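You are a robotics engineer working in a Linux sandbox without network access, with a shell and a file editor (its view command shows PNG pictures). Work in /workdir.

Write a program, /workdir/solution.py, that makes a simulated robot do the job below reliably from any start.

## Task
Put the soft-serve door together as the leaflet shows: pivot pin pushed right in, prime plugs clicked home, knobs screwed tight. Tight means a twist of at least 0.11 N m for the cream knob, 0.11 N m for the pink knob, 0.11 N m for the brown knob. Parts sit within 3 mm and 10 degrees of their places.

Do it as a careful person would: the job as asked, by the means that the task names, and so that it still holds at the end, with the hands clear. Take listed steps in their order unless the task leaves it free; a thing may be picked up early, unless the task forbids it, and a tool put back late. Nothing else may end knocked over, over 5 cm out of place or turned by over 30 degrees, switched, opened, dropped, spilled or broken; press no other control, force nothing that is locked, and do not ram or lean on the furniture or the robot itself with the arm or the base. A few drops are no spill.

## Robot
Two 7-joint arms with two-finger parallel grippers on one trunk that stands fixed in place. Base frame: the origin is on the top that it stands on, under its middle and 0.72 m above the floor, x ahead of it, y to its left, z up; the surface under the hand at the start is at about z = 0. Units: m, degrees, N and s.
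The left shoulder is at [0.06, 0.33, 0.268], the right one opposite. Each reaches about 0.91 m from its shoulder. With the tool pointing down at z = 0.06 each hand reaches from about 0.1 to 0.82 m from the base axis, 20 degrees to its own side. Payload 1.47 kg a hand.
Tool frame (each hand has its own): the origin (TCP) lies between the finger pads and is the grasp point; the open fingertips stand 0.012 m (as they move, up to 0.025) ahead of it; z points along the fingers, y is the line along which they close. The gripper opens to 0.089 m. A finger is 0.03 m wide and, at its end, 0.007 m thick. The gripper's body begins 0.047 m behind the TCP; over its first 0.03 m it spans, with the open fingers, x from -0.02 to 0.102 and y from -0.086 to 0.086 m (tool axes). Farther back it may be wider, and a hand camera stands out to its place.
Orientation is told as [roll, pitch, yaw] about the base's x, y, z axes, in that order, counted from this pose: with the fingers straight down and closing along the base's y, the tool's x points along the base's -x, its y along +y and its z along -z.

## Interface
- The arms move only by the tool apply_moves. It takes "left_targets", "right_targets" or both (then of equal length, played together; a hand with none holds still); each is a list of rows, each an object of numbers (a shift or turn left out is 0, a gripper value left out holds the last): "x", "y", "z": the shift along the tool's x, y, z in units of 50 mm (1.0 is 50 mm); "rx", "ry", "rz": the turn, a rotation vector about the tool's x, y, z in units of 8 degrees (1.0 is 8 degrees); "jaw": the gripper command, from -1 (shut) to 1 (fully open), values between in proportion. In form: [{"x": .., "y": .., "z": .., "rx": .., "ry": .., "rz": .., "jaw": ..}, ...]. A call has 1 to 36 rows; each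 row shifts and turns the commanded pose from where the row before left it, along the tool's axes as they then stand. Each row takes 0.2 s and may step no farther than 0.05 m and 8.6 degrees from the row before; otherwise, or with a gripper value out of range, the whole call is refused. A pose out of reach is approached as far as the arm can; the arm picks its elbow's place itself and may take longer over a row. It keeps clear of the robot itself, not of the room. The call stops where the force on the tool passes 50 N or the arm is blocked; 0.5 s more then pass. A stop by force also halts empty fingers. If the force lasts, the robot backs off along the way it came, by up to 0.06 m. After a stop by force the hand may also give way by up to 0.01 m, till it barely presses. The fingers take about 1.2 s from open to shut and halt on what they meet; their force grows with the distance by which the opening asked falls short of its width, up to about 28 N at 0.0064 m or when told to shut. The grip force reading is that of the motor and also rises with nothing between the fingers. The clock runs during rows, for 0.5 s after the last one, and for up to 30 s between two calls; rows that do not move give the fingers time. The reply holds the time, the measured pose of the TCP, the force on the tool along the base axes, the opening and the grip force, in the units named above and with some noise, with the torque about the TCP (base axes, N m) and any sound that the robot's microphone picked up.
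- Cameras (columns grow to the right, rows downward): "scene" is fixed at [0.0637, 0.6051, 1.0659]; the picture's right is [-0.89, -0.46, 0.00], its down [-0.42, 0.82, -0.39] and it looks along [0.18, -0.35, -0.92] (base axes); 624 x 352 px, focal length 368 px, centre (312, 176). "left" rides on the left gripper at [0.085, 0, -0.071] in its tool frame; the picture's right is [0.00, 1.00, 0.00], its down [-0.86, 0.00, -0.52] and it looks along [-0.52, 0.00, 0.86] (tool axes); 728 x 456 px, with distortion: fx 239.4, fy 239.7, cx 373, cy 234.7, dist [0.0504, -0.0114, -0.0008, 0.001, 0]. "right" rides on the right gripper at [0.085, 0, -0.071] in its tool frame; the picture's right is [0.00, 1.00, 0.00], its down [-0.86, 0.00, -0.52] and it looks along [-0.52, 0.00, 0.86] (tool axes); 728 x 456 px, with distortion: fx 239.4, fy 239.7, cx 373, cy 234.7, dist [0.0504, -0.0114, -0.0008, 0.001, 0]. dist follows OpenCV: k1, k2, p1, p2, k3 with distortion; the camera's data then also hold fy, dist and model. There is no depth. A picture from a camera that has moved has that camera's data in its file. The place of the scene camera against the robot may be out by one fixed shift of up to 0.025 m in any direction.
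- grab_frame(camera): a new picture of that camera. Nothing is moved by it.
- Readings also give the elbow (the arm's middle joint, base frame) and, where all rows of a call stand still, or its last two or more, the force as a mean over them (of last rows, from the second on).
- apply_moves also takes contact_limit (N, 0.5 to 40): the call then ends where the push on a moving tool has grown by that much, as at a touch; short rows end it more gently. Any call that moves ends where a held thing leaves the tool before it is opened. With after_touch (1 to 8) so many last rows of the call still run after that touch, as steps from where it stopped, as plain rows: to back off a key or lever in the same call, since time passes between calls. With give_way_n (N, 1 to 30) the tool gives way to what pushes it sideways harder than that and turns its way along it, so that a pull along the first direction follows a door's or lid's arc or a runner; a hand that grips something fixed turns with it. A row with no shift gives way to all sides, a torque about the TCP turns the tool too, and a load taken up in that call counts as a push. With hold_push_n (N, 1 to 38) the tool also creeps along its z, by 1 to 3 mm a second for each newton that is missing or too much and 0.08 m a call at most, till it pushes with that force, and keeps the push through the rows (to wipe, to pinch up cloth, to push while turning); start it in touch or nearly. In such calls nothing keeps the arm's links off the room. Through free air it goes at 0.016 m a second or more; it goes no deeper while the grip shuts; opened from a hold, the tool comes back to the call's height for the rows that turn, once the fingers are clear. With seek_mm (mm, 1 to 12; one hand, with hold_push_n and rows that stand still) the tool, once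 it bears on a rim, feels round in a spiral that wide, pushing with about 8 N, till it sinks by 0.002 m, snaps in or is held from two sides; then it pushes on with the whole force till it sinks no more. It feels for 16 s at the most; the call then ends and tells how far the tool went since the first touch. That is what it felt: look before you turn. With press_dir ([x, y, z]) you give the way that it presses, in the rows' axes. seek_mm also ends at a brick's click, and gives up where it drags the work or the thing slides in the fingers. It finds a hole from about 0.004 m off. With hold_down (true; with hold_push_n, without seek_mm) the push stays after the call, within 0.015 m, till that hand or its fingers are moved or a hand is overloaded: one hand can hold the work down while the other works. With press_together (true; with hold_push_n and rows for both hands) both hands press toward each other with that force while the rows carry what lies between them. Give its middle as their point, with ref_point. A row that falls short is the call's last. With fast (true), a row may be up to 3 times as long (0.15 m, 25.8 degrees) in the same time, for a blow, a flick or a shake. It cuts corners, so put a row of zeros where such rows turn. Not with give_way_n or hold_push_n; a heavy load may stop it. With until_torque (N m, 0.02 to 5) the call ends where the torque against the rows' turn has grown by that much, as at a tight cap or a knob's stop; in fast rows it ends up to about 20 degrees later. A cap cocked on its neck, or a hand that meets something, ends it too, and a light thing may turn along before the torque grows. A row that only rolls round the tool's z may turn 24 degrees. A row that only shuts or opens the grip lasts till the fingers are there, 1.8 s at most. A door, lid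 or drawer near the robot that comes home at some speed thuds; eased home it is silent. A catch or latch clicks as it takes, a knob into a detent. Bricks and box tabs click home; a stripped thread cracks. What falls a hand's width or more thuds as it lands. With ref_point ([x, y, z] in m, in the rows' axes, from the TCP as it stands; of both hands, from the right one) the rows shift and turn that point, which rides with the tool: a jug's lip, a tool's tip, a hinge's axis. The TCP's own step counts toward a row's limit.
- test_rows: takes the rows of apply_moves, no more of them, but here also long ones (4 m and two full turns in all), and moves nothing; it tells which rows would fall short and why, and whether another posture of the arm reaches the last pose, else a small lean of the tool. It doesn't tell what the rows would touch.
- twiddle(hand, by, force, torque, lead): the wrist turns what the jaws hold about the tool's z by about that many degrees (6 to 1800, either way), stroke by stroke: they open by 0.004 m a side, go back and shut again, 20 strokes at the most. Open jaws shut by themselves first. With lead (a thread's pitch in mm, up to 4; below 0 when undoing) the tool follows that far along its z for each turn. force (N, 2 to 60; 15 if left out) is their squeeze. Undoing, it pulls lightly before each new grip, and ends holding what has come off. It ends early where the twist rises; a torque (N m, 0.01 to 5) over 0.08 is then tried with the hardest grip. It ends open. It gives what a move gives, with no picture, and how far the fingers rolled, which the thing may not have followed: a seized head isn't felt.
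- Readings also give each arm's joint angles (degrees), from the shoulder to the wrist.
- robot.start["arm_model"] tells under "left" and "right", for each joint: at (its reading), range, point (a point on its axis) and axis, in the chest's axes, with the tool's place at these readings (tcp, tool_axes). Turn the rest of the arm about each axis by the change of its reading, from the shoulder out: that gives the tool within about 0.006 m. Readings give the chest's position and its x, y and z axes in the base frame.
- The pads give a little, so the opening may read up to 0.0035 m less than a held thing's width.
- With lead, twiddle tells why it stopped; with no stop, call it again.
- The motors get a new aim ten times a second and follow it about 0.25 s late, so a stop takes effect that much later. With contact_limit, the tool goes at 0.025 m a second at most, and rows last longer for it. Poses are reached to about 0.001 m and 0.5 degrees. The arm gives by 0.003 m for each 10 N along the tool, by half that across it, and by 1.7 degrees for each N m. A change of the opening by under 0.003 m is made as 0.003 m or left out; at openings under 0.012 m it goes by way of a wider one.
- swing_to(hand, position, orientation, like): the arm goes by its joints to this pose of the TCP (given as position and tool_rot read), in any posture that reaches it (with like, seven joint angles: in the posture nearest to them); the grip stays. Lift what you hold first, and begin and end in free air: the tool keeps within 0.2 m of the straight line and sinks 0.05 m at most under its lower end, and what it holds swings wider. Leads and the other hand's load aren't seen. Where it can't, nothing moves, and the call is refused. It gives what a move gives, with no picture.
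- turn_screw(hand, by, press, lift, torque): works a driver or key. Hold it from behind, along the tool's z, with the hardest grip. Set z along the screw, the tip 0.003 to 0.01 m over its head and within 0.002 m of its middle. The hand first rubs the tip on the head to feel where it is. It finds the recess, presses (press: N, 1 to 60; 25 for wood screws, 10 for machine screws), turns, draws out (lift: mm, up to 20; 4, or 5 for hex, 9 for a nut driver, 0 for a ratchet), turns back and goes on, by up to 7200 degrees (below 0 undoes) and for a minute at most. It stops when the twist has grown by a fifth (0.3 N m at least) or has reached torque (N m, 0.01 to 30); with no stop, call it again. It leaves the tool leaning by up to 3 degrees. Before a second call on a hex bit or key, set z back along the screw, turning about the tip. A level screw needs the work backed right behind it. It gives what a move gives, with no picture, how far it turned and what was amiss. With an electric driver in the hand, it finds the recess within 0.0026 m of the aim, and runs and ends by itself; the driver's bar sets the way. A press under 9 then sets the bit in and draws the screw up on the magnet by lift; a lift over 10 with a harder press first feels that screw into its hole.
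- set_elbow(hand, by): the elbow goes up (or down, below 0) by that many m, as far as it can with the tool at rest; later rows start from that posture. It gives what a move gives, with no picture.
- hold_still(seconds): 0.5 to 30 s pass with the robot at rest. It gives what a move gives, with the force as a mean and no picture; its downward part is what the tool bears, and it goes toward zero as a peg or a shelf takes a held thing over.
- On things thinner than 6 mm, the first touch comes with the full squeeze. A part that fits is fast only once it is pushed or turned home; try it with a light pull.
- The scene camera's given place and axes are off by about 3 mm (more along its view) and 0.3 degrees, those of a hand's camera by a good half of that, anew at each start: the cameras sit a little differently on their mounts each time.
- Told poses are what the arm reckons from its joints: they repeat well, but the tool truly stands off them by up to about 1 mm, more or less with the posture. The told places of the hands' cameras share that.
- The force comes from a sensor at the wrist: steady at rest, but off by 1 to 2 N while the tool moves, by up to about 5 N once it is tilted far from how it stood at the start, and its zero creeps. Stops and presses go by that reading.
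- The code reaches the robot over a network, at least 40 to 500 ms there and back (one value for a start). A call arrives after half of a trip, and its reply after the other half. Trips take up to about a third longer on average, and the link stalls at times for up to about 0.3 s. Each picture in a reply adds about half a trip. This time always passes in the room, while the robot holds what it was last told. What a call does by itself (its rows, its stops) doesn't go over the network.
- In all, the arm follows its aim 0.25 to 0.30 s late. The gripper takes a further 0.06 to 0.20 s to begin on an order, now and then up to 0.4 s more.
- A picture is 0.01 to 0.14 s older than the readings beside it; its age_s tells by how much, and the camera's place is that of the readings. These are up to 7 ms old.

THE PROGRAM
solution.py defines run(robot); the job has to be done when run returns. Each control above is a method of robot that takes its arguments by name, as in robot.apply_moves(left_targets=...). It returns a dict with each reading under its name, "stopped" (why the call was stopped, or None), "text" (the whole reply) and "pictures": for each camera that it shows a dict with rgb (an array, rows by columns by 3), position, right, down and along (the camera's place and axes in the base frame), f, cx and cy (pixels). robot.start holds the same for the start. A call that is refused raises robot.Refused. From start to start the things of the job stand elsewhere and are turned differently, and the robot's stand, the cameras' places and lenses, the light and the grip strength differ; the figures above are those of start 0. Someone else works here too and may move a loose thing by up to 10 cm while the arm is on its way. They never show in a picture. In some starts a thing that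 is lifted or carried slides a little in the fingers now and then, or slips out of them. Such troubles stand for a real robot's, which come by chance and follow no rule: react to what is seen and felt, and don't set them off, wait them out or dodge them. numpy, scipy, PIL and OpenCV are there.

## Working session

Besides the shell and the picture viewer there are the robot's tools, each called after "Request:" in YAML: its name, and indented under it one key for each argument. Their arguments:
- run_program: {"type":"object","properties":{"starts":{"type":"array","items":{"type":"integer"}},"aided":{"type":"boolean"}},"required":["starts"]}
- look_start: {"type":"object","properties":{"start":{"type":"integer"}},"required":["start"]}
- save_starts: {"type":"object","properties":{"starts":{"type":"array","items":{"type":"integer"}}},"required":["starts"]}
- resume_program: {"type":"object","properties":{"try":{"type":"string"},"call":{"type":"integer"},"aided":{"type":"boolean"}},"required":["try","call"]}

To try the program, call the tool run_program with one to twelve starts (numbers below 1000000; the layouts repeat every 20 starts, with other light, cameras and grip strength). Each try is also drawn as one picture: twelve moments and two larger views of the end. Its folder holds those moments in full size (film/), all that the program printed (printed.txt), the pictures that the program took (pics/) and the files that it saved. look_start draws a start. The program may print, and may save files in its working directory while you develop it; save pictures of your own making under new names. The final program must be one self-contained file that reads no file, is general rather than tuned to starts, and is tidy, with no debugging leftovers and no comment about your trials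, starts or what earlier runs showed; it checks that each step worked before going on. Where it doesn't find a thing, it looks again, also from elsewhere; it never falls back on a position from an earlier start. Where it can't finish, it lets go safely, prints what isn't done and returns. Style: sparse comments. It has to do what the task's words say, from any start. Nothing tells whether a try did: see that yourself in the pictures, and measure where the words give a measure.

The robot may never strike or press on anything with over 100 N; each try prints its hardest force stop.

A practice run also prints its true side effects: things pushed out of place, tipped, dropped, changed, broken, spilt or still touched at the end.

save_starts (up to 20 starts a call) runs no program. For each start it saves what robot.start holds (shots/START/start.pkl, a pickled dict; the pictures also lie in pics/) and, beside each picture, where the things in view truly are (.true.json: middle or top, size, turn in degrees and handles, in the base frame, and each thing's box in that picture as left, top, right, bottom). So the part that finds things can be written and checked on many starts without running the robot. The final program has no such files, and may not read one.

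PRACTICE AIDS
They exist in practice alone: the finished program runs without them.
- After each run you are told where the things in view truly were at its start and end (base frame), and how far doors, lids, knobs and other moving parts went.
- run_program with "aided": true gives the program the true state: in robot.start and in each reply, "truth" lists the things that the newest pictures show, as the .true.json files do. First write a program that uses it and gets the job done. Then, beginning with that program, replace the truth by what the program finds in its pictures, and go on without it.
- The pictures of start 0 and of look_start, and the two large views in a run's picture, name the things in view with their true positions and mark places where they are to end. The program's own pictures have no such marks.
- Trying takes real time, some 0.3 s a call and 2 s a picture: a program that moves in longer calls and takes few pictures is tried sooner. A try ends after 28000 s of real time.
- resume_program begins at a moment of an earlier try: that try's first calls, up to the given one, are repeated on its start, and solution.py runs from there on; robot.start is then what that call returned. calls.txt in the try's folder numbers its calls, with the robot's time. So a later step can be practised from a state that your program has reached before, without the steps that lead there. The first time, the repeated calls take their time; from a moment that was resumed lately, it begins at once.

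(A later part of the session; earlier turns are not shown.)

```bash
cd /workdir; cat dev/models.py dev/search.py dev/debug.py dev/e23.py
```

```text
def door_shape():
    s = Shape(4).frame(-21.4, 21.7, -120, 120, 125).solid(-21.4, 21.7, -120, 120, 65, 125)
    for y in (-55, 0, 55):
        s.ring((0, y, 125), 17.6)
    for side in (-1, 1):
        s.ring((2, side * 102, 124.6), 5.05)
        s.box(-46.3, -21.3, side * 8.8, side * 46.2, 138, 158.3).box(-46.3, -21.3, side * 63.8, side * 78, 138, 158.3)
        s.box(35.7, 49.8, side * 24, side * 86, 119, 134).frame(40.9, 44.5, side * 29.6, side * 80.2, 134)
        s.solid(36, 45, side * 124, side * 151, 0, 107)
    return s.solid(-46, -22.3, -78, 78, 112, 138).solid(26, 36, -140, 140, 20, 124).solid(-30, 56, -152, 152, 0, 4)


def seal_rack_shape():
    s = Shape(4).box(-30, 30, -85, 85, 3, 11)
    for y in (-55, 0, 55):
        s.box(-23.5, 23.5, y - 4, y + 4, 11, 19)
    return s


def lever_rack_shape():
    s = Shape(4).box(-70, 140, -90, 90, 3, 15).box(-65, -45, -80, 80, 15, 35)
    s.drums += [(70, y, 2.5, 15, 23) for y in (-55, 0, 55)]
    return s.solid(113, 137, 58, 66, 15, 38).solid(113, 137, -44, -36.5, 15, 38)


def valve_shape():
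    s = Shape(2.5).lathe((9, 2), (9, 53), (12.4, 55), (12.4, 65.5), (12.4, 82)).ring((0, 0, 82), 12.4)
    s.drums.pop()
    for side in (-1, 1):
        y = side * 4.05
        s.loop((-11.7, y, 65.5), (11.7, y, 65.5), (11.7, y, 82), (-11.7, y, 82))
        s.solid(-9, 9, y, side * 8, 65.5, 82).solid(-5, 5, y, side * 11.5, 65.5, 82)
    s.marks = s.marks[np.abs(s.marks[:, 1]) > 4]
    for z in (2, 10.6, 12.6, 44.5, 46.5):
        s.ring((0, 0, z), 9)
    return s.ring((0, 0, 55), 12.4)


def leaflet_zone():
    """Where the leaflet may stand, in the door's frame."""
    s = Shape()
    for z in range(0, 270, 45):
        s.solid(120 + 0.73 * z, 450, -310, 310, z, z + 45)
    return s


DOOR = door_shape()
MAST = Shape().lathe((45, 0), (45, 1000))
LEAFLET_ZONE = leaflet_zone()
SEAL_RACK = seal_rack_shape()
VALVE_RACK = Shape(4).box(-75, 85, -85, 85, 3, 41.6)
LEVER_RACK = lever_rack_shape()
SEAL = Shape(3).ring((0, 0, 2), 17).ring((0, 0, 2), 12.4)
SEAL.drums += [(14.7 * np.cos(a), 14.7 * np.sin(a), 1.5, 1, 3) for a in np.arange(0, 6.2, np.pi / 8)]
LINER = (Shape(3).lathe((6.3, 0), (10.2, 15), (11.9, 15), (11.9, 81), (17, 81), (17, 90))
         .ring((0, 0, 90), 17).ring((0, 0, 81), 17).ring((0, 0, 90), 9.3).ring((0, 0, 15), 11.9))
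VALVE = valve_shape()
LEVER = (Shape(2).box(-9, 9, -8, 8, 0, 21, foot=True).box(9, 40, -3, 3, 12, 19.5, foot=True)
         .lathe((5.5, 21), (5.5, 60.5), (2.7, 60.5), (2.7, 71)).ring((0, 0, 60.5), 5.4)
         .ring((0, 8, 10.2), 3.1, X, Z).ring((0, -8, 10.2), 3.1, X, Z))
PIN = Shape(3).lathe((2.8, 0), (2.8, 154.5), (8.7, 154.5), (8.7, 173.5)).ring((0, 0, 155.3), 8.7).ring((0, 0, 174), 7.8)
CARD = Shape(3).box(-1.5, 1.5, -25, 25, 0, 60, foot=True)
PLUG = Shape(2).lathe((4.8, 1), (4.8, 22.6), (9, 22.6), (9, 39)).ring((0, 0, 40), 7.8).ring((0, 0, 22.6), 9).ring((0, 0, 1), 4.8)
KNOB = Shape(2.5).lathe((9, 0), (9, 12), (11.2, 21), (12.6, 29), (12.6, 41), (10.8, 45), (7.2, 47.5)).ring((0, 0, 0), 9)


def novelty(before, now):
    """For each pixel, how surely it shows something that the earlier picture from the same spot doesn't."""
    h, w = now.rgb.shape[:2]
    rays = now.rays(np.stack(np.meshgrid(np.arange(w), np.arange(h)), -1))
    ground = now.eye[:3, 3] + rays * (0.05 - now.eye[2, 3]) / np.minimum(rays[:, 2:], -0.1)
    old, near = before.sample(before.project(ground).reshape(h, w, 2)), np.ones((3, 3))
    change = np.maximum(cv2.erode(old, near) - now.rgb, now.rgb - cv2.dilate(old, near)).max(2) / (old.mean(2) + 0.15)
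    return cv2.dilate(np.clip((change - 0.04) / 0.08, 0, 1) * (1 - greenness(now.rgb)), near)


def newcomers(views, news, bodies, moved, middle):
    """Clouds of points that look new from all sides and aren't where parts were moved from or to, the largest first."""
    points = np.mgrid[-30:660:5, -600:600:5, 3:170:6].reshape(3, -1).T * MM + (0, middle, 0)
    signs = []
    for view, new in zip(views, news):
        uv = view.project(points)
        signs.append(np.where(view.inside(uv), view.sample(uv, new), np.nan))
    keep = np.nansum(signs, 0) > 1.4
    points, signs = points[keep], np.array(signs)[:, keep]
    signs[[view.covered(points, bodies) for view in views]] = np.nan
    keep = np.nansum(signs, 0) - 2 * np.nansum(1 - signs, 0) > 1.2
    for shape, T in moved:
        keep &= shape.gaps(carry(inv(T), points)) > 7
    points, clouds = points[keep], []
    while len(points) > 5 and len(clouds) < 6:
        distance = np.linalg.norm(points[:, None] - points[::len(points) // 300 + 1], axis=2)
        near = distance[:, (distance < 0.03).sum(0).argmax()] < 0.06
        clouds.append(points[near])
        points = points[~near]
    return clouds


def clues(view, new, parts, weight=1):
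    """Maps of how much each pixel speaks for an edge of the lost part, by direction, from blunt to sharp."""
    free = np.ones(new.shape, np.uint8)
    for shape, T in parts:
        uv = view.project(carry(T, shape.edges(carry(inv(T), view.eye[:3, 3]))[0]))
        cv2.fillConvexPoly(free, cv2.convexHull(np.int32(uv.round())), 0)
    edges = weight * cv2.erode(free, np.ones((3, 3))) * (directions(view.rgb, new, 0.5) + 0.3 * new - 0.4)
    return [np.array([cv2.GaussianBlur(cv2.dilate(np.float32(e), np.ones((k, k))), (0, 0), blur) for e in edges], np.float16)
            for k, blur in ((5, 2), (3, 1.2), (1, 0.7))]


def rate(views, maps, shape, turns, places):
    """How much of the shape's edges the maps bear out, for many poses at once."""
    step = (len(shape.marks) + 2 * len(shape.flanks)) // 48 + 1
    marks, flanks = shape.marks[::step], shape.flanks[::step]
    axis = turns[:, None, :, 2]
    centres = places[:, None] + axis * flanks[:, 3:4] * MM
    fixed = places[:, None] + marks[:, :3] @ turns.transpose(0, 2, 1) * MM
    tangents = np.concatenate([marks[:, 3:] @ turns.transpose(0, 2, 1), axis.repeat(2 * len(flanks), 1)], 1)
    score = np.minimum(np.concatenate([fixed, centres], 1)[..., 2].min(1) / MM + 1, 0) / 15
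    for view, directed in zip(views, maps):
        side = np.cross(axis, places[:, None] - view.eye[:3, 3])
        side = side / np.linalg.norm(side, axis=2, keepdims=True) * flanks[:, 2:3] * MM
        local = carry(inv(view.eye), np.concatenate([fixed, centres + side, centres - side], 1)).astype(np.float32)
        along = (tangents @ view.eye[:3, :3]).astype(np.float32)
        du, dv = np.moveaxis(along[..., :2] - local[..., :2] * along[..., 2:] / local[..., 2:], -1, 0)
        u, v = np.moveaxis(np.rint(view.pixels(local)).astype(int), -1, 0)
        k = np.rint(np.arctan2(-dv, du) * 8 / np.pi).astype(int) % 8
        hits = directed[k, v.clip(0, directed.shape[1] - 1), u.clip(0, directed.shape[2] - 1)] * np.minimum(np.hypot(du, dv), 1)
        score = score + np.maximum(hits.mean(1), -0.05)
    return score


def scatter(cloud, length, rng, count=20000):
    """Random poses, most of them lying, of a part that reaches into the cloud."""
    angles = np.c_[rng.uniform(0, 360, count), rng.normal(90, 20, count), rng.uniform(0, 360, count)]
    angles[::6, 1] = np.degrees(np.arccos(rng.uniform(-1, 1, len(angles[::6]))))
    turns = Rotation.from_euler('ZYZ', angles, degrees=True).as_matrix()
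    return turns, rng.choice(cloud, count) - turns[:, :, 2] * rng.uniform(0, length * MM, (count, 1))


def variants(T, length, rng, count=8000):
    """Random poses close to T, rolled about the part's axis and turned end for end."""
    angles = np.c_[rng.uniform(0, 360, count), rng.normal(0, 6, count) + rng.choice((0, 180), count), rng.uniform(0, 360, count)]
    turns = T[:3, :3] @ Rotation.from_euler('ZYZ', angles, degrees=True).as_matrix()
    middles = rng.normal(0, 3 * MM, (count, 3)) + carry(T, Z * length / 2 * MM)
    return turns, middles - turns[:, :, 2] * length / 2 * MM


def best_pose(views, maps, shape, length, poses, rng):
    """Improves the likeliest of many poses by ever smaller random steps. Gives the best one's score, and that pose."""
    turns, places = map(np.concatenate, zip(*poses))
    blunt = [m[0] for m in maps]
    scores = np.concatenate([rate(views, blunt, shape, turns[i:i + 5000], places[i:i + 5000]) for i in range(0, len(turns), 5000)])
    for keep, mm, level in ((300, 6, 0), (200, 4, 0), (150, 4, 1), (100, 3, 1), (80, 2, 1), (60, 2, 2), (40, 1, 2), (30, 1, 2)):
        best = np.argsort(-scores)[:keep]
        twist = rng.normal(0, mm / (length / 2 + 15), (keep, 24, 3)) * (1, 1, 3)
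        shift = rng.normal(0, 0.7 * mm * MM, (keep, 24, 3))
        twist[:, 0] = shift[:, 0] = 0
        tried = turns[best, None] @ Rotation.from_rotvec(twist.reshape(-1, 3)).as_matrix().reshape(keep, -1, 3, 3)
        spots = places[best, None] + shift + (turns[best, None] - tried)[..., 2] * length / 2 * MM
        rated = rate(views, [m[level] for m in maps], shape, tried.reshape(-1, 3, 3), spots.reshape(-1, 3)).reshape(keep, -1)
        won = np.arange(keep), rated.argmax(1)
        turns, places, scores = tried[won], spots[won], rated[won]
    i = scores.argmax()
    return scores[i], np.r_[np.c_[turns[i], places[i]], [[0, 0, 0, 1]]]
import builtins, pickle, sys
np.set_printoptions(precision=1, suppress=True, linewidth=200)
_log = open('log.txt', 'w'); REC = []; STATE = dict(clock=0, truth=None)
def log(*a):
    builtins.print(f"{STATE['clock']:.0f}", *a, file=_log); _log.flush()
def brief(T):
    return np.r_[T[:3, 3] / MM, Rotation.from_matrix((T @ DOWN)[:3, :3]).as_euler('xyz', degrees=True)]
def flat(T): return np.r_[T[:3, 3] / MM, heading(T)]
def note(h, reply):
    STATE['clock'] = reply['clock']
    extra = [l for l in h.text.split('\n') if not l.startswith(('left_', 'right_', 'clock', 'chest', 'left joints', 'right joints', 'stops so far', 'head pan'))]
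    f = sys._getframe(2); names = []
    while f and len(names) < 3: names.append(f.f_code.co_name); f = f.f_back
    log('   ', '<'.join(n for n in names if n != 'play'), brief(h.pose), 'w', round(h.opening, 1), reply[h.side + '_grip_force'], 'F', reply[h.side + '_force'], 'q', np.round(reply[h.side + '_joint angles']).astype(int), ' | '.join(extra).replace('the force on the tool changed by as much as was asked; the commanded pose now lies on the row\'s line, as far along as the tool got', 'CONTACT')[:300])
def seen(h, reply):
    STATE['truth'] = reply.get('truth')
    REC.append(dict(side=h.side, tcp=h.pose[:3, 3].copy(), opening=h.opening, trim=h.trim.copy(), truth=reply.get('truth'), clock=STATE['clock'], tag=None))
    log('    picture', len(REC) - 1)
def tag(name, **k):
    REC[-1].update(tag=name, **k); pickle.dump(REC, open('rec.pkl', 'wb'))
def truth(word, near):
    c = [t for t in STATE['truth'] or [] if word in t['name']]
    if not c: return None
    t = min(c, key=lambda t: np.linalg.norm(np.array(t['centre']) - near))
    return np.array(t['centre']) * 1000, t['yaw'], t['tilt']
def skip(job, n):
    for part in job.todo[:n]:
        del part.rack.parts[part]; job.door.parts[part] = part.seat
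def drop(job, part, grip, seat, rng):
    hand = job.hand
    a = lifted_to(hand.aim, CRUISE); b = lifted_to(job.door.frame @ seat @ grip, CRUISE)
    mode = rng.uniform(); jaw = (part.kind.spread + 6) / 44.4 - 1
    if mode < 0.7:
        hand.move(raised(hand.aim, rng.uniform(50, 220))); rows = hand.rows(a)
    elif mode < 1:
        hand.rise(); u = rng.uniform(0, 0.4)
        pa, pb = complex(*(a[:2, 3] - hand.base)), complex(*(b[:2, 3] - hand.base))
        def along(u):
            p = pa * (pb / pa) ** u
            T = a @ nudge(apart(a, b) * u); T[:2, 3] = hand.base + (p.real, p.imag); return T
        hand.swing(along(u)); rows = hand.rows(along(u + 0.3), 30)
    else:
        hand.travel(at(20, rng.uniform(-15, 15)) @ b); rows = hand.rows(raised(hand.aim, -20), 10)
    rows[0]['jaw'] = jaw
    hand.play(rows); hand.aim = hand.pose
    log('DROP', round(mode, 2))
def state(job):
    return dict(frames={s.name: s.frame for s in (job.door, *job.racks)}, where={p.name: (s.name, T) for s in (job.door, *job.racks) for p, T in s.parts.items()})
def inject(job, rng, which=lambda part: True):
    take, done = job.take, set()
    def bad(part, T):
        hand = job.hand
        if part in done or not which(part) or part.sort == 'seal': return take(part, T)
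        done.add(part); grip = inv(T) @ hand.pose; pinch = hand.aim @ at(z=13); s = rng.choice((-1, 1))
        if part.sort == 'pin':
            d = rng.uniform(0, 4), rng.uniform(2, 7) * rng.choice((-1, 1, 1)), rng.choice((0, 0, rng.uniform(-5, 14)))
            goal = pinch @ at(d[2], 0, -d[0]) @ pose(turn=d[1] * Y) @ inv(pinch) @ hand.aim
        elif part.sort in ('lever', 'valve') and rng.uniform() < 0.6:
            d = s * rng.uniform(4, 10); goal = T @ at(yaw=d) @ inv(T) @ hand.aim
        else:
            d = rng.uniform(0.2, 1) * dict(liner=4, valve=9, lever=18, card=22, plug=9, knob=12)[part.sort]
            goal = raised(hand.aim, d)
        log('NOTE inject', np.round(d, 1))
        hand.move(goal, contact_limit=4)
        take(part, T); job.held = part, grip
        return grip
    job.take = bad


def run(robot):
    import traceback
    job = Job(robot)
    job.survey()
    hand = job.hand
    rng = np.random.default_rng(int(abs(job.racks[0].frame[0, 3]) * 1e7))
    for i in ORDER:
        part = job.todo[i]
        log('PART', part.name)
        try:
            try:
                grip, seat, short = job.pick(part)
                drop(job, part, grip, seat, rng)
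            except Lost: pass
            job.held = None; part.misses += 1
            robot.hold_still(seconds=2)
            for _ in range(8):
                try:
                    if job.held: Rescue(job, part).put_away()
                    elif part in part.rack.parts or part in job.door.parts: log('NOTE RESCUED'); part in job.door.parts and job.settle(part); break
                    else: Rescue(job, part).retrieve()
                except Lost as l: log('NOTE', l); job.held = None; part.misses += 1
            else: raise Trouble('too many')
        except Exception as t:
            isinstance(t, Trouble) or log(traceback.format_exc())
            log('TROUBLE', t); hand.rise(); hand.jaws(89); job.held = None
            job.before = job.overview(), job.layout()
ORDER = [13, 14, 9, 10, 12, 17]
```

```bash
cd /workdir; cat dev/vision.py
```

```text
MM = 0.001
X, Y, Z = np.eye(3)


def pose(p=(0, 0, 0), turn=(0, 0, 0)):
    """A 4 x 4 pose from a place (m) and a rotation vector (degrees)."""
    T = np.eye(4)
    T[:3, :3] = Rotation.from_rotvec(np.radians(turn)).as_matrix()
    T[:3, 3] = p
    return T


def at(x=0.0, y=0.0, z=0.0, yaw=0.0):
    """A level pose from millimetres and degrees."""
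    return pose(np.array([x, y, z]) * MM, (0, 0, yaw))


def nudge(v):
    """A small pose change: three shifts (mm) and three turns (degrees)."""
    return pose(np.asarray(v[:3]) * MM, v[3:])


def inv(T):
    out = np.eye(4)
    out[:3, :3] = T[:3, :3].T
    out[:3, 3] = -T[:3, :3].T @ T[:3, 3]
    return out


def carry(T, points):
    return np.asarray(points) @ T[:3, :3].T + T[:3, 3]


def apart(A, B):
    """B as seen from A: shifts in mm, turns in degrees."""
    D = inv(A) @ B
    return np.r_[D[:3, 3] / MM, np.degrees(Rotation.from_matrix(D[:3, :3]).as_rotvec())]


def heading(T):
    return np.degrees(np.arctan2(T[1, 0], T[0, 0]))


def slant(T):
    """The angle (degrees) between a pose's z axis and the upright."""
    return np.degrees(np.arccos(np.clip(T[2, 2], -1, 1)))


def height(T):
    return T[2, 3] / MM


def raised(T, mm):
    return at(z=mm) @ T


def lifted_to(T, z):
    return raised(T, z - height(T))


DOWN = pose(turn=(0, 180, 0))
CRUISE = 330
MOUNT = at(85, 0, -71) @ pose(turn=(0, -31.2, 0)) @ at(yaw=90)


class Shape:
    """Edges to match in pictures, and the solids that hide edges. Given in mm."""

    def __init__(self, spacing=3.0):
        self.spacing = spacing
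        self.marks = np.zeros((0, 6))
        self.flanks = np.zeros((0, 5))
        self.boxes = []
        self.drums = []

    def line(self, a, b):
        a, b = np.array(a, float), np.array(b, float)
        n = max(1, int(np.linalg.norm(b - a) / self.spacing))
        points = a + np.outer((np.arange(n) + 1) / (n + 1), b - a)
        self.marks = np.r_[self.marks, np.c_[points, np.tile((b - a) / np.linalg.norm(b - a), (n, 1))]]
        return self

    def loop(self, *corners):
        for a, b in zip(corners, corners[1:] + corners[:1]):
            self.line(a, b)
        return self

    def frame(self, x0, x1, y0, y1, z):
        return self.loop((x0, y0, z), (x1, y0, z), (x1, y1, z), (x0, y1, z))

    def ring(self, centre, r, u=X, v=Y):
        a = np.linspace(0, 2 * np.pi, max(16, 4 * int(2 * r / self.spacing)), endpoint=False)[:, None]
        self.marks = np.r_[self.marks, np.c_[centre + r * (np.cos(a) * u + np.sin(a) * v), np.cos(a) * v - np.sin(a) * u]]
        return self

    def solid(self, x0, x1, y0, y1, z0, z1):
        self.boxes.append(np.sort([[x0, y0, z0], [x1, y1, z1]], axis=0))
        return self

    def box(self, x0, x1, y0, y1, z0, z1, foot=False):
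        for x in (x0, x1):
            for y in (y0, y1):
                self.line((x, y, z0), (x, y, z1))
        for z in (z0, z1) if foot else (z1,):
            self.frame(x0, x1, y0, y1, z)
        return self.solid(x0, x1, y0, y1, z0, z1)

    def lathe(self, *profile, x=0.0, y=0.0):
        """A body of revolution about z, from (radius, height) pairs going upward."""
        for (r0, z0), (r1, z1) in zip(profile, profile[1:]):
            if z1 > z0:
                n = max(1, int(1.5 * np.hypot(r1 - r0, z1 - z0) / self.spacing))
                t = (np.arange(n) + 0.5) / n
                rows = [(x, y, r0 + s * (r1 - r0), z0 + s * (z1 - z0), (r1 - r0) / (z1 - z0)) for s in t]
                self.flanks = np.r_[self.flanks, rows]
                self.drums.append((x, y, min(r0, r1), z0, z1))
        return self

    def edges(self, eye):
        """Edge points and tangents (m) for an eye in the shape's frame, and which of them can show."""
        x, y, r, z, k = self.flanks.T
        ex, ey, ez = eye / MM
        c = (r + k * (ez - z)) / np.hypot(ex - x, ey - y)
        out, real = [self.marks], [np.ones(len(self.marks), bool)]
        for side in (-1, 1):
            a = np.arctan2(ey - y, ex - x) + side * np.arccos(np.clip(c, -1, 1))
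            out.append(np.c_[x + r * np.cos(a), y + r * np.sin(a), z, k * np.cos(a), k * np.sin(a), np.ones(len(z))])
            real.append(np.abs(c) < 0.98)
        out = np.vstack(out)
        return out[:, :3] * MM, out[:, 3:], np.concatenate(real)

    def outline(self):
        """Points (m) all round the shape."""
        x, y, r, z, _ = self.flanks.T
        return np.vstack([self.marks[:, :3]] + [np.c_[x + r * np.cos(a), y + r * np.sin(a), z] for a in np.arange(0, 6.2, np.pi / 6)]) * MM

    def hides(self, eye, points, grow=-0.25):
        """Which points lie behind this shape's solids, made larger by grow (mm)."""
        o = eye / MM
        d = points / MM - o
        d[np.abs(d) < 1e-9] = 1e-9
        hidden = np.zeros(len(points), bool)
        for lo, hi in self.boxes:
            a, b = (lo - grow - o) / d, (hi + grow - o) / d
            near, far = np.minimum(a, b).max(1), np.maximum(a, b).min(1)
            hidden |= (near < far) & (near < 1) & (far > 0)
        dd = d[:, 0] ** 2 + d[:, 1] ** 2
        for x, y, r, z0, z1 in self.drums:
            mid = -(d[:, :2] @ (o[:2] - (x, y))) / dd
            gap = mid ** 2 - (np.sum((o[:2] - (x, y)) ** 2) - (r + grow) ** 2) / dd
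            half = np.sqrt(np.maximum(gap, 0))
            a, b = (z0 - grow - o[2]) / d[:, 2], (z1 + grow - o[2]) / d[:, 2]
            near, far = np.maximum(mid - half, np.minimum(a, b)), np.minimum(mid + half, np.maximum(a, b))
            hidden |= (gap > 0) & (near < far) & (near < 1) & (far > 0)
        return hidden

    def gaps(self, points, upright=False):
        """How far (mm) each point stays from the solids. The room under upright ones can't be reached and counts as solid."""
        p, gaps, below = points / MM, [np.full(len(points), 99.0)], 999 * upright
        for lo, hi in self.boxes:
            gaps.append(np.sqrt(np.square(p - p.clip(lo - below * Z, hi)) @ (1, 1, 1)))
        for x, y, r, z0, z1 in self.drums:
            across, along = np.hypot(p[:, 0] - x, p[:, 1] - y) - r, np.maximum(z0 - below - p[:, 2], p[:, 2] - z1)
            gaps.append(np.hypot(np.maximum(across, 0), np.maximum(along, 0)))
        return np.min(gaps, 0)


def reach_of_tips(opening):
    """How far the fingertips stand ahead of the TCP (mm) at this opening (mm)."""
    return 12 + np.sqrt(55 ** 2 - (opening / 2 - 8.9) ** 2) - 42.04


def hand_shape(opening):
    half, tip = opening / 2, reach_of_tips(opening)
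    shape = Shape().solid(-30, 30, -90, 90, -90, -49)
    for s in (-1, 1):
        shape.solid(-16, 16, s * (half + 0.2), s * (half + 9), tip - 45, tip)
        shape.solid(-14, 14, s * (half + 1), s * (half + 14), tip - 60, tip - 17)
        shape.solid(-20, 20, s * (half + 1), s * 90, -75, tip - 43)
    return shape


@lru_cache
def hand_outline(opening):
    """Points (m) on the hand's underside: those of the fingers, and those of the rest."""
    half, tip = opening / 2, reach_of_tips(opening)
    fingers = Shape()
    body = Shape(5).frame(-26, 30, -53, 53, -46).frame(-34, 34, -54, 54, -80).frame(-58, -34, -18, 18, -82).frame(72, 112, -20, 20, -66)
    for z in (-130, -180, -230):
        body.ring((0, 0, z), 48)
    for s in (-1, 1):
        fingers.frame(-15.5, 15.5, s * half, s * (half + 7.5), tip).frame(-15.5, 15.5, s * half, s * (half + 13), tip - 12)
        fingers.frame(-16, 16, s * half, s * (half + 17), tip - 45)
        for x in (-7, 7):
            body.line((x, s * (half + 17), tip - 45), (x, s * (56 + 0.45 * opening), -36 - 0.25 * opening))
    return fingers.marks[:, :3] * MM, body.marks[:, :3] * MM


class View:
    """One picture of a hand camera, with the hand's state when it was taken."""

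    def __init__(self, pic, tcp, opening, trim):
        self.rgb = cv2.GaussianBlur(pic['rgb'].astype(np.float32) / 255, (0, 0), 0.6)
        u, _, vt = np.linalg.svd(np.c_[pic['right'], pic['down'], pic['along']])
        self.tool = pose(tcp)
        self.tool[:3, :3] = u @ vt @ MOUNT[:3, :3].T
        self.eye = self.tool @ MOUNT @ trim
        self.hand = hand_shape(opening), self.tool
        self.focal = np.array([pic['f'], pic.get('fy', pic['f'])])
        self.centre = np.array([pic['cx'], pic['cy']])
        self.dist = np.array(pic.get('dist', np.zeros(5)), float)

    def pixels(self, local):
        """Pixels of points given in the camera's frame."""
        k1, k2, p1, p2, k3 = self.dist
        x, y = np.clip(local[..., :2] / np.maximum(local[..., 2:], 1e-3), -1.9, 1.9).T
        r2 = x * x + y * y
        s = 1 + r2 * (k1 + r2 * (k2 + r2 * k3))
        bent = np.array([x * s + 2 * p1 * x * y + p2 * (r2 + 2 * x * x), y * s + p1 * (r2 + 2 * y * y) + 2 * p2 * x * y])
        return bent.T * self.focal + self.centre

    def project(self, points):
        return self.pixels(carry(inv(self.eye), points))

    def inside(self, uv, margin=6):
        h, w = self.rgb.shape[:2]
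        return (uv[..., 0] > margin) & (uv[..., 0] < w - margin) & (uv[..., 1] > margin) & (uv[..., 1] < h - margin)

    def sample(self, uv, image=None):
        image = self.rgb if image is None else image
        flat = uv.reshape(-1, 2).astype(np.float32)
        pad = np.r_[flat, np.zeros((-len(flat) % 512, 2), np.float32)].reshape(-1, 512, 2)
        out = cv2.remap(image, pad, None, cv2.INTER_LINEAR, borderMode=cv2.BORDER_REPLICATE)
        return out.reshape((-1,) + image.shape[2:])[:len(flat)].reshape(uv.shape[:-1] + image.shape[2:])

    def contrast(self, uv, normal, offsets):
        """Edge strength across each point's normal, at each offset (px)."""
        tangent = normal[:, ::-1] * (1, -1)
        s = np.r_[offsets[0] - 0.5, offsets, offsets[-1] + 0.5]
        grid = uv[:, None, None] + s[:, None, None] * normal[:, None, None] + np.array([[-1.5], [0], [1.5]]) * tangent[:, None, None]
        colour = self.sample(grid).mean(2)
        step = colour[:, 2:] - colour[:, :-2]
        grey = step.mean(2)
        tint = np.linalg.norm(step - grey[..., None], axis=2)
        return np.hypot(grey, 1.5 * tint) / (colour[:, 1:-1].mean(2) + 0.25)

    def rays(self, uv):
        K = np.array([[self.focal[0], 0, self.centre[0]], [0, self.focal[1], self.centre[1]], [0, 0, 1]])
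        flat = cv2.undistortPoints(np.reshape(uv, (-1, 1, 2)).astype(float), K, self.dist)[:, 0]
        return np.c_[flat, np.ones(len(flat))] @ self.eye[:3, :3].T

    def covered(self, points, bodies):
        hidden = np.zeros(len(points), bool)
        for shape, T in bodies + [self.hand]:
            hidden |= shape.hides(carry(inv(T), self.eye[:3, 3]), carry(inv(T), points))
        return hidden

    def clear_pixels(self):
        """A mask of the picture that is 1 where the hand is not in the way."""
        h, w = self.rgb.shape[:2]
        uv = np.stack(np.meshgrid(np.arange(2, w, 4), np.arange(2, h, 4)), -1)
        free = ~self.covered(self.eye[:3, 3] + self.rays(uv), []).reshape(uv.shape[:2])
        return cv2.resize(cv2.erode(free.astype(np.uint8), np.ones((3, 3))), (w, h)).astype(np.float32)

    def edges(self, bodies, others):
        """The bodies' edge points that show here, with their pixels and normals."""
        points, tangents = [], []
        for shape, T in bodies:
            p, t, real = shape.edges(carry(inv(T), self.eye[:3, 3]))
            points.append(carry(T, p[real]))
            tangents.append(t[real] @ T[:3, :3].T)
        points, tangents = np.vstack(points), np.vstack(tangents)
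        uv = self.project(points)
        normal = (self.project(points + tangents * 1e-4) - uv)[:, ::-1] * (1, -1)
        length = np.linalg.norm(normal, axis=1)
        keep = self.inside(uv) & (length > 0.02) & (carry(inv(self.eye), points)[:, 2] > 0.03)
        keep &= ~self.covered(points, bodies + others)
        return points[keep], uv[keep], normal[keep] / length[keep, None]

    def nearest_edges(self, uv, normal, reach):
        """For each point, the offset (px) of the likeliest edge within reach, and its strength from 0 to 1."""
        s = np.arange(-reach - 0.5, reach + 0.51, 0.5)
        g = self.contrast(uv, normal, s)
        peaks = (g[:, 1:-1] >= g[:, :-2]) & (g[:, 1:-1] > g[:, 2:])
        merit = peaks * np.sqrt(g[:, 1:-1]) * np.exp(-0.5 * (s[1:-1] / (0.6 * reach)) ** 2)
        k, i = merit.argmax(1) + 1, np.arange(len(uv))
        a, b, c = g[i, k - 1], g[i, k], g[i, k + 1]
        found = peaks.any(1)
        return found * (s[k] + 0.25 * (a - c) / np.minimum(a - 2 * b + c, -1e-9)), found * np.clip((b - 0.03) / 0.08, 0, 1)

    def hits(self, uv, normal):
        """For each point, how surely an edge runs through it, from 0 to 1."""
        if not len(uv):
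            return np.zeros(0)
        offset, strength = self.nearest_edges(uv, normal, 2)
        return np.minimum(2 * strength, 1) / (1 + (offset / 1.1) ** 4)


def placed(members, frame):
    return [(shape, frame @ T) for shape, T in members]


def support(views, bodies, others=()):
    """The share of the bodies' visible edges that the pictures confirm, and how many points that rests on."""
    hits = [hit for view in views for hit in view.hits(*view.edges(bodies, list(others))[1:])]
    return (np.mean(hits) if hits else 0.0), len(hits)


def held_support(views, shape, T):
    """The share of a held shape's edges that show in all views."""
    _, uv, normal = views[0].edges([(shape, T)], [])
    return np.min([view.hits(uv, normal) for view in views], 0).sum() / (len(uv) + 5)


def scan(views, shape, moved, values, others=()):
    """How well the shape shows at the pose moved(value), for each value, going by the edges that shift with it.

    An edge has to show at the same pixels in all views, as those of a held thing do while the background changes.
    """
    view, scores = views[0], []
    for value in values:
        T = moved(value)
        points, uv, normal = view.edges([(shape, T)], list(others))
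        shift = view.project(carry(moved(value + 1) @ inv(T), points)) - uv
        weight = np.clip(np.abs((shift * normal).sum(1)) / 0.4, 0, 1) ** 2
        scores.append(np.min([v.hits(uv, normal) for v in views], 0) @ weight / (weight.sum() + 1))
    return np.array(scores)


def fit(views, members, frame, sigma, others=(), reaches=(6, 4, 3, 2, 1.5), trim_sigma=(1e-6,) * 6):
    """Moves the frame till its members' edges lie on those in the pictures.

    sigma is how far it may be off, as for nudge. With trim_sigma the camera's seat on its mount is found too.
    """
    start, trim = frame, np.eye(4)
    prior = 1 / np.square(np.r_[sigma, trim_sigma])
    steps = [nudge(0.01 * e) for e in np.eye(6)]
    for reach in reaches:
        rows = [np.zeros((0, 14))]
        for view in views:
            points, uv, normal = view.edges(placed(members, frame), list(others))
            if len(uv):
                own, seen = carry(inv(frame), points), carry(inv(view.eye), points)
                moved = [view.project(carry(frame @ D, own)) for D in steps] + [view.pixels(carry(inv(D), seen)) for D in steps]
                rows.append(np.c_[(((np.array(moved) - uv) * normal).sum(2) / 0.01).T, np.transpose(view.nearest_edges(uv, normal, reach))])
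        rows = np.vstack(rows)
        J, offset, strength = rows[:, :12], rows[:, 12], rows[:, 13]
        step, drift = np.zeros(12), np.r_[apart(start, frame), apart(np.eye(4), trim)]
        for _ in range(8):
            weight = strength / (1 + ((offset - J @ step) / (0.25 * reach)) ** 2)
            step = np.linalg.solve(J.T @ (J * weight[:, None]) + np.diag(prior), J.T @ (weight * offset) - prior * drift)
        frame, trim = frame @ nudge(step[:6]), trim @ nudge(step[6:])
        for view in views:
            view.eye = view.eye @ nudge(step[6:])
    return frame, trim


def greenness(rgb):
    r, g, b = np.moveaxis(rgb, -1, 0)
    return np.clip(((g - np.maximum(r, b)) / (g + 0.04) - 0.06) / 0.1, 0, 1)


def redness(rgb):
    r, g, b = np.moveaxis(rgb, -1, 0)
    return np.clip(((r - np.maximum(g, b)) / (r + 0.04) - 0.2) / 0.15, 0, 1)


def directions(image, weight=1, blur=0.8):
    """An image's edges, as a map for each of eight directions across them, counted from its first axis."""
    dx, dy = np.gradient(image / (cv2.blur(image.mean(2), (5, 5))[..., None] + 0.25), axis=(0, 1))
    tensor = (dx * dx - dy * dy).sum(2) + 2j * (dx * dy).sum(2)
    strength = weight * np.minimum(np.sqrt(np.abs(tensor)) / 0.07, 1)
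    return np.array([cv2.GaussianBlur(np.float32(strength * np.cos(np.angle(tensor) - k * np.pi / 4)), (0, 0), blur) for k in range(8)])


def plan_edges(views, grid, z):
    """The pictures' edges laid on the plane at height z: a map for each of eight directions, and one of greenness."""
    maps, green, count = 0, 0, 0
    points = np.c_[grid.reshape(-1, 2), np.full(grid[..., 0].size, z * MM)]
    for view in views:
        uv = view.project(points).reshape(grid.shape)
        ahead = (carry(inv(view.eye), points)[:, 2] > 0.03).reshape(grid.shape[:2])
        seen = view.inside(uv) * ahead * view.sample(uv, view.clear_pixels())
        top = view.sample(uv)
        maps = maps + seen * directions(top)
        green, count = green + seen * greenness(top), count + seen
    return (maps / np.maximum(count, 1)).astype(np.float32), (green / np.maximum(count, 1)).astype(np.float32)


def locate(views, members, middle, span, yaws, plate=None, cell=2 * MM):
    """The level poses within span of middle at which the members' upper edges match best.

    plate is a green face (x0, x1, y0, y1, z) that has to show there too.
    """
    marks = np.vstack([np.c_[carry(T, s.marks[:, :3] * MM), s.marks[:, 3:] @ T[:3, :3].T] for s, T in members])
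    marks = marks[np.abs(marks[:, 5]) < 0.01]
    marks = marks[::len(marks) // 500 + 1]
    pad = int(np.linalg.norm(marks[:, :2], axis=1).max() / cell) + 2
    nx, ny = (np.array(span) / cell).astype(int)
    grid = middle + cell * np.moveaxis(np.mgrid[-nx - pad:nx + pad + 1, -ny - pad:ny + pad + 1], 0, -1)
    levels = np.round(marks[:, 2] / MM / 2) * 2
    maps = {z: plan_edges(views, grid, z)[0] for z in np.unique(levels)}
    green = plan_edges(views, grid, plate[4])[1] if plate else None

    def window(image, point):
        i, j = np.round(point[:2] / cell).astype(int) + pad
        return image[i:i + 2 * nx + 1, j:j + 2 * ny + 1]

    found = []
    for yaw in yaws:
        turn = at(yaw=yaw)
        across = np.round((np.degrees(np.arctan2(marks[:, 4], marks[:, 3])) + yaw + 90) / 22.5).astype(int) % 8
        score = sum(window(maps[z][k], p) for z, k, p in zip(levels, across, carry(turn, marks[:, :3]))) / len(marks)
        if plate:
            spots = [(x * MM, y * MM, 0) for x in np.linspace(*plate[:2], 9)[1::2] for y in np.linspace(*plate[2:4], 13)[1::2]]
            score *= np.minimum(sum(window(green, p) for p in carry(turn, spots)) / len(spots) / 0.5, 1)
        i, j = np.unravel_index(score.argmax(), score.shape)
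        found.append((score[i, j], pose((*grid[i + pad, j + pad], 0)) @ turn))
    return sorted(found, key=lambda f: -f[0])[:3]
```

```bash
cd /workdir; for f in tmp/c11.py tmp/mc.py tmp/d.py tmp/off2.py tmp/on.py rs.sh sm.sh; do echo "== $f"; cat $f; done; ls runs | tail -12
```

```text
== tmp/c11.py
exec(open('/workdir/tmp/off2.py').read())
def case(run,name,k=0):
    rec=[r for r in load(run) if r.get('share',0)>.5 and r.get('part')==name]
    r=rec[k]; job=job_of(r['state']); part=job.named[name]; res=Rescue(job,part); return job,part,res,res.resting(r['found'])
if __name__=='__main__' and len(sys.argv)<2:
    job,part,res,T=case('049_start42','chocolate card')
    for g,k in islice(res.plans(T),1):
        print(LAST[-1]); 
        for dz in (0,-1,-2,-3): print([brief(p@inv(T)@raised(T@g,dz)) for p in res.places('lie',inv(T)@raised(T@g,dz),k,3)][:1])
    job,part,res,T=case('049_start51','vanilla card',-1); print(brief(T@DOWN),T[:3,2])
    G=[(g,k) for g,k in res.grips(T) if res.can_set_up(g,k) and res.room_for(T,g,k)>2.5]
    for g,k in G[:8]: print(k.width,brief(T@g),job.hand.reaches(T@g),job.hand.posture(T@g).round(),len(list(res.places('home',g,k,4.5))))
== tmp/mc.py
import sys
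exec(open('/workdir/tmp/off2.py').read())
rng=np.random.default_rng(int(sys.argv[2]))
sts=[]
for run in ('044_start112','044_start122','044_start113','047_start68','046_start112'):
    sts.append(next(r['state'] for r in pickle.load(open(f'/workdir/runs/{run}/rec.pkl','rb')) if 'state' in r)['frames'])
def rest(job,part):
    sh=part.kind.shape; P=sh.outline(); L=part.kind.length
    c=(part.rack.frame@part.slot@at(z=L/2))[:2,3]
    tilt=dict(seal=0,liner=93.5,valve=93.5,lever=90,pin=92.2,card=90,plug=100,knob=97)[part.sort]
    tilt=180-tilt if tilt else 0
    for _ in range(400):
        roll=rng.choice((90,-90,0)) if part.sort=='lever' else 0
        T=at(yaw=rng.uniform(0,360))@pose(turn=-tilt*Y)@at(z=-L/2,yaw=roll)
        T=pose((*(c+rng.normal(0,.04,2)),0))@T
        low=carry(T,P)[:,2].min()/MM-2*(part.sort=='seal')
        for z in (0,part.rack.plate[4]):
            U=raised(T,z-low+.3); pts=carry(U,P)
            g=[s.gaps(carry(inv(B),pts),True).min() for s,B in job.bodies()]
            if min(g)>0 and (z==0 or part.rack.shape.gaps(carry(inv(part.rack.frame),raised(U@at(z=L/2),-25)[None,:3,3]),True)[0]==0): return raised(U,-.3),z
for idx in eval(sys.argv[1]):
    out=[]
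    for k in range(int(sys.argv[3])):
        job=job_of(dict(frames=sts[k%5],where={}))
        for i,p in enumerate(job.todo):
            if i<idx: job.door.parts[p]=p.seat
            if i>idx: p.rack.parts[p]=p.slot
        part=job.todo[idx]; T,z=rest(job,part); t=time.time(); LAST.clear()
        plan=next(Rescue(job,part).plans(T),None)
        if not plan:
            res=Rescue(job,part); U=inv(part.rack.frame)@T
            print('   ',part.name,carry(U,[(0,0,0),(0,0,part.kind.length*MM)]).ravel()*1000,U[:3,0],flat(part.rack.frame),round(max(res.room_for(T,*g) for g in res.grips(T)),1))
        out.append(f"{'R' if z else 'T'}{LAST[-1][1][0]+str(int(LAST[-1][2]))+'w'+str(LAST[-1][3]) if plan else '!!'}({time.time()-t:.0f})")
    print(part.name,' '.join(out),flush=True)
== tmp/d.py
exec(open('/workdir/tmp/on.py').read())
RACK={'door':DOOR,'seal rack':SEAL_RACK,'valve rack':VALVE_RACK,'lever rack':LEVER_RACK}
def sets(run):
    out=[];cur={}
    for r in load(run):
        if r['tag']=='over':
            cur[r['spot']]=r
            if 'state' in r: out.append(dict(views=cur,state=r['state'],lost=r.get('lost'))); cur={}
    return out
def bodies_of(state):
    F=state['frames']
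    return [(RACK[n],T) for n,T in F.items()], {p:(SH[p.split()[-1]],F[s]@T) for p,(s,T) in state['where'].items()}
== tmp/off2.py
import pickle,sys,time,json,glob
exec(open('/workdir/tmp/d.py').read())
exec(''.join(open(f'/workdir/dev/{f}.py').read() for f in ('hand','job')))
np.set_printoptions(precision=1,suppress=True,linewidth=200)
LAST=[]
def log(*a): LAST.append(a)
def note(*a): pass
def brief(T): return np.r_[T[:3, 3] / MM, Rotation.from_matrix((T @ DOWN)[:3, :3]).as_euler('xyz', degrees=True)]
class R: pass
def job_of(st):
    r=R(); r.start=pickle.load(open('/workdir/shots/0/start.pkl','rb'))
    job=Job(r); stands={s.name:s for s in (job.door,*job.racks)}
    for n,T in st['frames'].items(): stands[n].frame=T; stands[n].parts={}
    job.named={p.name:p for p in job.todo}
    for n,(s,T) in st['where'].items(): stands[s].parts[job.named[n]]=T
    left=job.door.frame[1,3]>0
    job.hand,job.spare=[Hand(r,x) for x in (('left','right') if left else ('right','left'))]
    return job
== tmp/on.py
import pickle, json, glob, time, re
for f in ('head','vision','models','search'): exec(open(f'/workdir/dev/{f}.py').read())
np.set_printoptions(precision=2,suppress=True,linewidth=170)
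def recview(r,trim=np.eye(4)):
    v=View(r['pic'],r['position'],r['opening']*1000,trim); v.raw=r['pic']['rgb']; return v
def flat(T): return np.r_[T[:3,3]*1000,heading(T)]
def draw(v,bodies,others=[],scale=2,crop=None,gamma=.7,centre=None):
    im=cv2.resize(np.ascontiguousarray((255*(v.raw[...,::-1]/255)**gamma).astype('uint8')),None,fx=scale,fy=scale,interpolation=cv2.INTER_CUBIC)
    pts=v.edges(bodies,others)[1] if bodies else []
    for u in pts: cv2.circle(im,tuple(np.round(((u+0.5)*scale-0.5)*16).astype(int)),10,(255,0,255),-1,cv2.LINE_AA,4)
    if crop is not None:
        w,h=crop; c=np.array(centre)*scale if centre is not None else ((np.min(pts,0)+np.max(pts,0))/2*scale).astype(int)
        x=int(np.clip(c[0]-w//2,0,im.shape[1]-w)); y=int(np.clip(c[1]-h//2,0,im.shape[0]-h)); im=im[y:y+h,x:x+w]
    return im
def sheet(ims,cols,path='/workdir/tmp/a.png'):
    ims=list(ims)
    while len(ims)%cols: ims.append(ims[0]*0)
    cv2.imwrite(path,np.vstack([np.hstack(ims[i:i+cols]) for i in range(0,len(ims),cols)]))
def load(run):
    rec=pickle.load(open(f'/workdir/runs/{run}/rec.pkl','rb'))
    files=[f for f in sorted(glob.glob(f'/workdir/runs/{run}/pics/*.png'),key=lambda f:int(f.split('/')[-1].split('_')[0])) if '/000_' not in f]
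    for r,f in zip(rec,files): r['file']=f
    return rec
def view(r,trim=None):
    j=json.load(open(r['file'][:-4]+'.json')); j['rgb']=cv2.imread(r['file'])[...,::-1]
    v=View(j,r['tcp'],r['opening'],r['trim'] if trim is None else trim); v.raw=j['rgb']; return v
SH=dict(seal=SEAL,liner=LINER,valve=VALVE,lever=LEVER,pin=PIN,card=CARD,plug=PLUG,knob=KNOB)
== rs.sh
#!/bin/bash
for d in /workdir/runs/$1_*; do echo "# ${d##*_}"; W=9000 /workdir/sm.sh ${d##*/} | sed -E 's/GRIP[^|]*\|//g; s/REFUSED[^|]*/R/g; s/CONFIRM/C/g; s/GUESSES ([-0-9.]*)[^|]*/G\1/g; s/PLAN/P/g; s/HELD (stuck|low)[^|]*\|//g; s/\|\|/|/g; s/TROUBLE it/!!/; s/(R\|)+/R|/g; s/NOTE the fingers met[^|]*\|//g; s/NOTE //g; s/(C 0\.[0-9]+) -?[0-9]+ -?[0-9]+ (-?[0-9]+ [0-9]+) e /\1 \2 e/g; s/(P [a-z]+ [0-9.]+ [0-9]+) -?[0-9]+ -?[0-9]+ [0-9]+ (-?[0-9]+ -?[0-9]+) -?[0-9]+ [-0-9.]+ [-0-9.]+ ?\|/\1 \2|/g; s/(P [a-z]+) [0-9]+ -?[0-9]+ [0-9]+ (-?[0-9]+ -?[0-9]+) -?[0-9]+\.?\|/\1> \2|/g' | grep . | cut -c1-${W:-520}; grep -h Error $d/log.txt; done
== sm.sh
#!/bin/bash
# one line per part: sm.sh 021_start8
grep -E '^[0-9]+ (PART|GRIP|HELD|SLIDE|LEFT|SEEK|STANDS|YAW|RED|TOUCH|REFUSED|DROP|CONFIRM|GUESSES|PLAN|GAUGE|PUSHED|PRESSED|TIGHT|TROUBLE|NOTE)' /workdir/runs/$1/log.txt | sed -E 's/array//g; s/np.float64//g; s/[][(),]//g; s/ +/ /g; s/\. / /g; s/-0 /0 /g; s/^[0-9]+ //; s/HELD high/H/; s/GRIP 0 0 0 [0-9.]+ 0 [0-9.]+ *//; s/^LEFT/L/; s/^STANDS/S/; s/ None//; s/\.0 / /g' | awk '/^PART/{printf "\n%s %s:",substr($2,1,1),$3; next} {printf "%s|",$0}' | cut -c1-${W:-300}; echo
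047_start60
047_start65
047_start68
047_start74
048_start41
048_start42
048_start45
048_start49
049_start42
049_start43
049_start48
049_start51
```

```bash
cd /workdir; W=600 ./rs.sh 049
```

```text
# start42
v card:DROP 0.58|C 0.8 46 0 e1|RESCUED|
c card:DROP 0.22|C 0.32|G2.3|C 0.74 9 76 e0|P lie 2.5 50 -4 0|TROUBLE there is no place to set it down|
l lever:|DROP 0.72|C 0|G0.1|C 0.74 25 99 e2|P lie 6 17 0 0|P lie> 0 -3|C 0.6 24 94 e1|P home 2.5 11 -9 47|P home> 0 -47|H -1.1 -1 1.9 2 1|L 9.6|SEEK 7.6|SEEK 5.7|SEEK 4.2|SEEK 1.6|C 0.37|G-0.3|C 0.23|C 0.7 44 14 e1|P home 6 11 0 0|P home> 0 -13|H -0.7 -0.6 -1.1 0 0|L 7.7|SEEK -0.2|C 0.66 41 1 e1|RESCUED|
m lever:|DROP 0.88|C 0.16|G1.2|C 0.67 7 94 e1|P lie 2.5 11 0 0|P lie> 0 0|C 0.6 7 95 e1|P home 2.5 11 -9 47|P home> 0 -48|H -0.5 0 0.2 3 1|L 8.3|SEEK 4.6|SEEK -1.0|C 0.68 41 1 e1|RESCUED|
p pin:|DROP 0.1|C 0.77 34 90 e2|RESCUED|
c knob:|DROP 0.89|C 0.12|G2.6|C 0|C 0.73 28 81 e1|P lie 6 26 6 0|P lie> 0 3|C 0.64 13 82 e1|P home 6 26 -14 -29|P home> 0 52|H -0.4 0.6 0.5 40 1|L 1.3|C 0.68 39 1 e1|RESCUED|
# start43
v card:DROP 0.33|C 0.91 45 0 e1|RESCUED|
c card:DROP 0.3|C 0.92 44 1 e2|RESCUED|
l lever:|DROP 0.55|C 0.16|G0.1|C 0.71 38 94 e0|!! lies where the fingers cannot take it|
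m lever:|DROP 0.1|C 0.81 40 1 e2|RESCUED|
p pin:|DROP 0.06|C 0.74 34 93 e1|P home 6 6 0 0|P home> 0 3|H -0.7 0.3 1 176 90|L 0.3|C 0.72 32 90 e1|RESCUED|
c knob:|DROP 0.2|C 0.15|G1.7|C 0.81 28 83 e2|P home 2.5 26 20 -28|TOUCH 2|C 0.83 28 83 e1|P home 2.5 26 20 -28|TOUCH 2|C 0.83 28 82 e1|P home 2.5 26 20 -28|TOUCH 2|C 0.83 28 82 e1|P home 2.5 26 20 -28|TOUCH 3|C 0.83 28 82 e1|P home 2.5 26 20 -28|P home> 0 51|H 0.7 0 0.7 116 1|L 1.9|C 0.64 37 1 e3|RESCUED|
# start48
v card:DROP 0.96|C 0.22|G4.4|C 0.72 13 104 e1|P lie 6 50 9 15|P lie> 0 30|C 0.6 2 91 e0|P home 2.5 50 1 47|P home> 0 -44|H -1 -0.6 3.2 0 5|SLIDE 0 0 0 0 0 11.5 0.22 0.32|L 12.8|SEEK 12.3|H 3 -0.4 6 -11 4|SLIDE 0 0 -6.5 0 0 0 0.2 0.45 0.22 0.27|L 11.9|SEEK 11.5|H -2.1 0.5 1.7 -11 5|L 11.6|SEEK 11.4|H -1.9 -0.4 1.3 -11 5|SLIDE 0 0 0 0 0 -20.5 0.38 0.42|L 12.2|SEEK 11.1|SEEK 10.9|P lie> 21 43|C 0.61 3 90 e1|P home 2.5 50 1 47|P home> 0 -43|H -1.1 0.8 2.4 -180 3|SLIDE 0 0 0 0 0 14 0.28 0.42|L 13.4|SEEK 12.2|SEEK 12.2|H -3.6 0.2 4.3 166 9|L 12.0|SEEK 11.3|H -3.5 0 3.9 166 7|L 12.1|SEEK 11.4|H -4.4 
c card:DROP 0.78|C 0.5 44 1 e21|G1.7|C 0.73 65 179 e1|P home 6 3 -1 0|P home> 0 0|H -0.8 0.8 -0.3 0 0|L -0.1|RESCUED|S 6.5 0.58 0.47 278 195 152 -90 0|
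l lever:|DROP 0.28|C 0|G0.7|C 0.61 23 104 e1|P lie 6 17 6 -15|P lie> 0 -6|C 0.53 6 94 e1|P home 2.5 11 -9 47|P home> 0 -47|P stand> 0 -47|C 0.57 36 1 e1|P home 6 11 0 0|P home> 0 -1|H -0.6 0.6 7.7 0 0|SLIDE 0 0 -7.5 0 0 0 0.35 0.41|L 1.8|C 0.68 41 0 e1|RESCUED|
m lever:|DROP 0.86|C 0.25|G0.7|R|C 0|C 0.55 129 87 e326|C 0.19|it was not found again|C 0|G0.7|R|C 0|R|C 0|R|C 0|it was not found again|C 0|G0.6|R|C 0|R|C 0|R|C 0|it was not found again|C 0|G0.7|R|C 0|R|C 0|C 0.45|it was not found again|C 0|G0.7|R|C 0|C 0.57 130 86 e327|!! lies where the fingers cannot take it|
p pin:|DROP 0.8|C 0.06|G1.8|C 0.85 19 90 e1|P lie 6 17 0 0|P lie> 0 -3|C 0.67 5 87 e2|P home 6 6 0 0|P home> 0 3|H -0.2 -0.2 -0.3 91 91|L -1.3|C 0.76 34 90 e2|RESCUED|
c knob:|DROP 0.35|C 0.06|G2.9|C 0.82 30 83 e3|P lie 6 18 0 0|P lie> 0 0|C 0.61 15 78 e4|P home 6 26 0 30|R|P home> 0 -47|H -0.8 0.3 4.8 103 7|L 2.8|C 0.69 39 0 e1|RESCUED|
# start51
v card:DROP 0.62|C 0.32|G0.7|C 0.78 10 73 e0|P lie 6 50 0 0|P lie> 0 -18|C 0.8 1 90 e1|P lie 6 60 0 0|P lie> 0 0|C 0.8 1 90 e1|P lie 2.5 50 0 0|P lie> 0 0|C 0.81 1 90 e1|P lie 2.5 50 0 0|P lie> 0 0|TROUBLE too many|
c card:DROP 0.39|C 0.87 44 1 e1|RESCUED|
l lever:DROP 0.48|C 0.21|G1|C 0.37|C 0|C 0.31|it was not found again|C 0.2|G0.9|C 0.37|C 0|C 0.33|it was not found again|C 0.2|G0.9|C 0.36|C 0.16|C 0.18|it was not found again|C 0.21|G0.8|C 0.36|C 0|C 0|it was not found again|C 0.21|G0.9|C 0.36|C 0.38|C 0.21|it was not found again|C 0.21|G0.9|C 0.36|R|C 0|C 0.16|it was not found again|C 0.2|G0.8|C 0.37|C 0|C 0.38|it was not found again|C 0.21|G0.8|C 0.38|C 0.43|C 0.11|it was not found again|TROUBLE too many|
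m lever:|DROP 0.26|C 0.2|G0.4|C 0.77 38 94 e1|!! lies where the fingers cannot take it|
p pin:|DROP 0.19|C 0.79 32 90 e0|RESCUED|
c knob:|DROP 0.66|C 0.13|G2.6|C 0.74 27 84 e1|P lie 6 26 -12 0|TOUCH 10|C 0.74 28 83 e1|P lie 6 26 -12 0|TOUCH 10|C 0.72 28 83 e1|P lie 6 26 -12 0|TOUCH 10|C 0.7 28 84 e1|P lie 6 26 6 0|TOUCH 10|C 0.72 27 83 e1|P lie 6 26 -6 0|TOUCH 10|C 0.74 27 83 e1|P lie 6 26 6 0|TOUCH 10|C 0.73 27 83 e1|P lie 6 26 -6 0|TOUCH 11|C 0.74 28 84 e1|P lie 6 26 6 0|TOUCH 10|TROUBLE too many|
```

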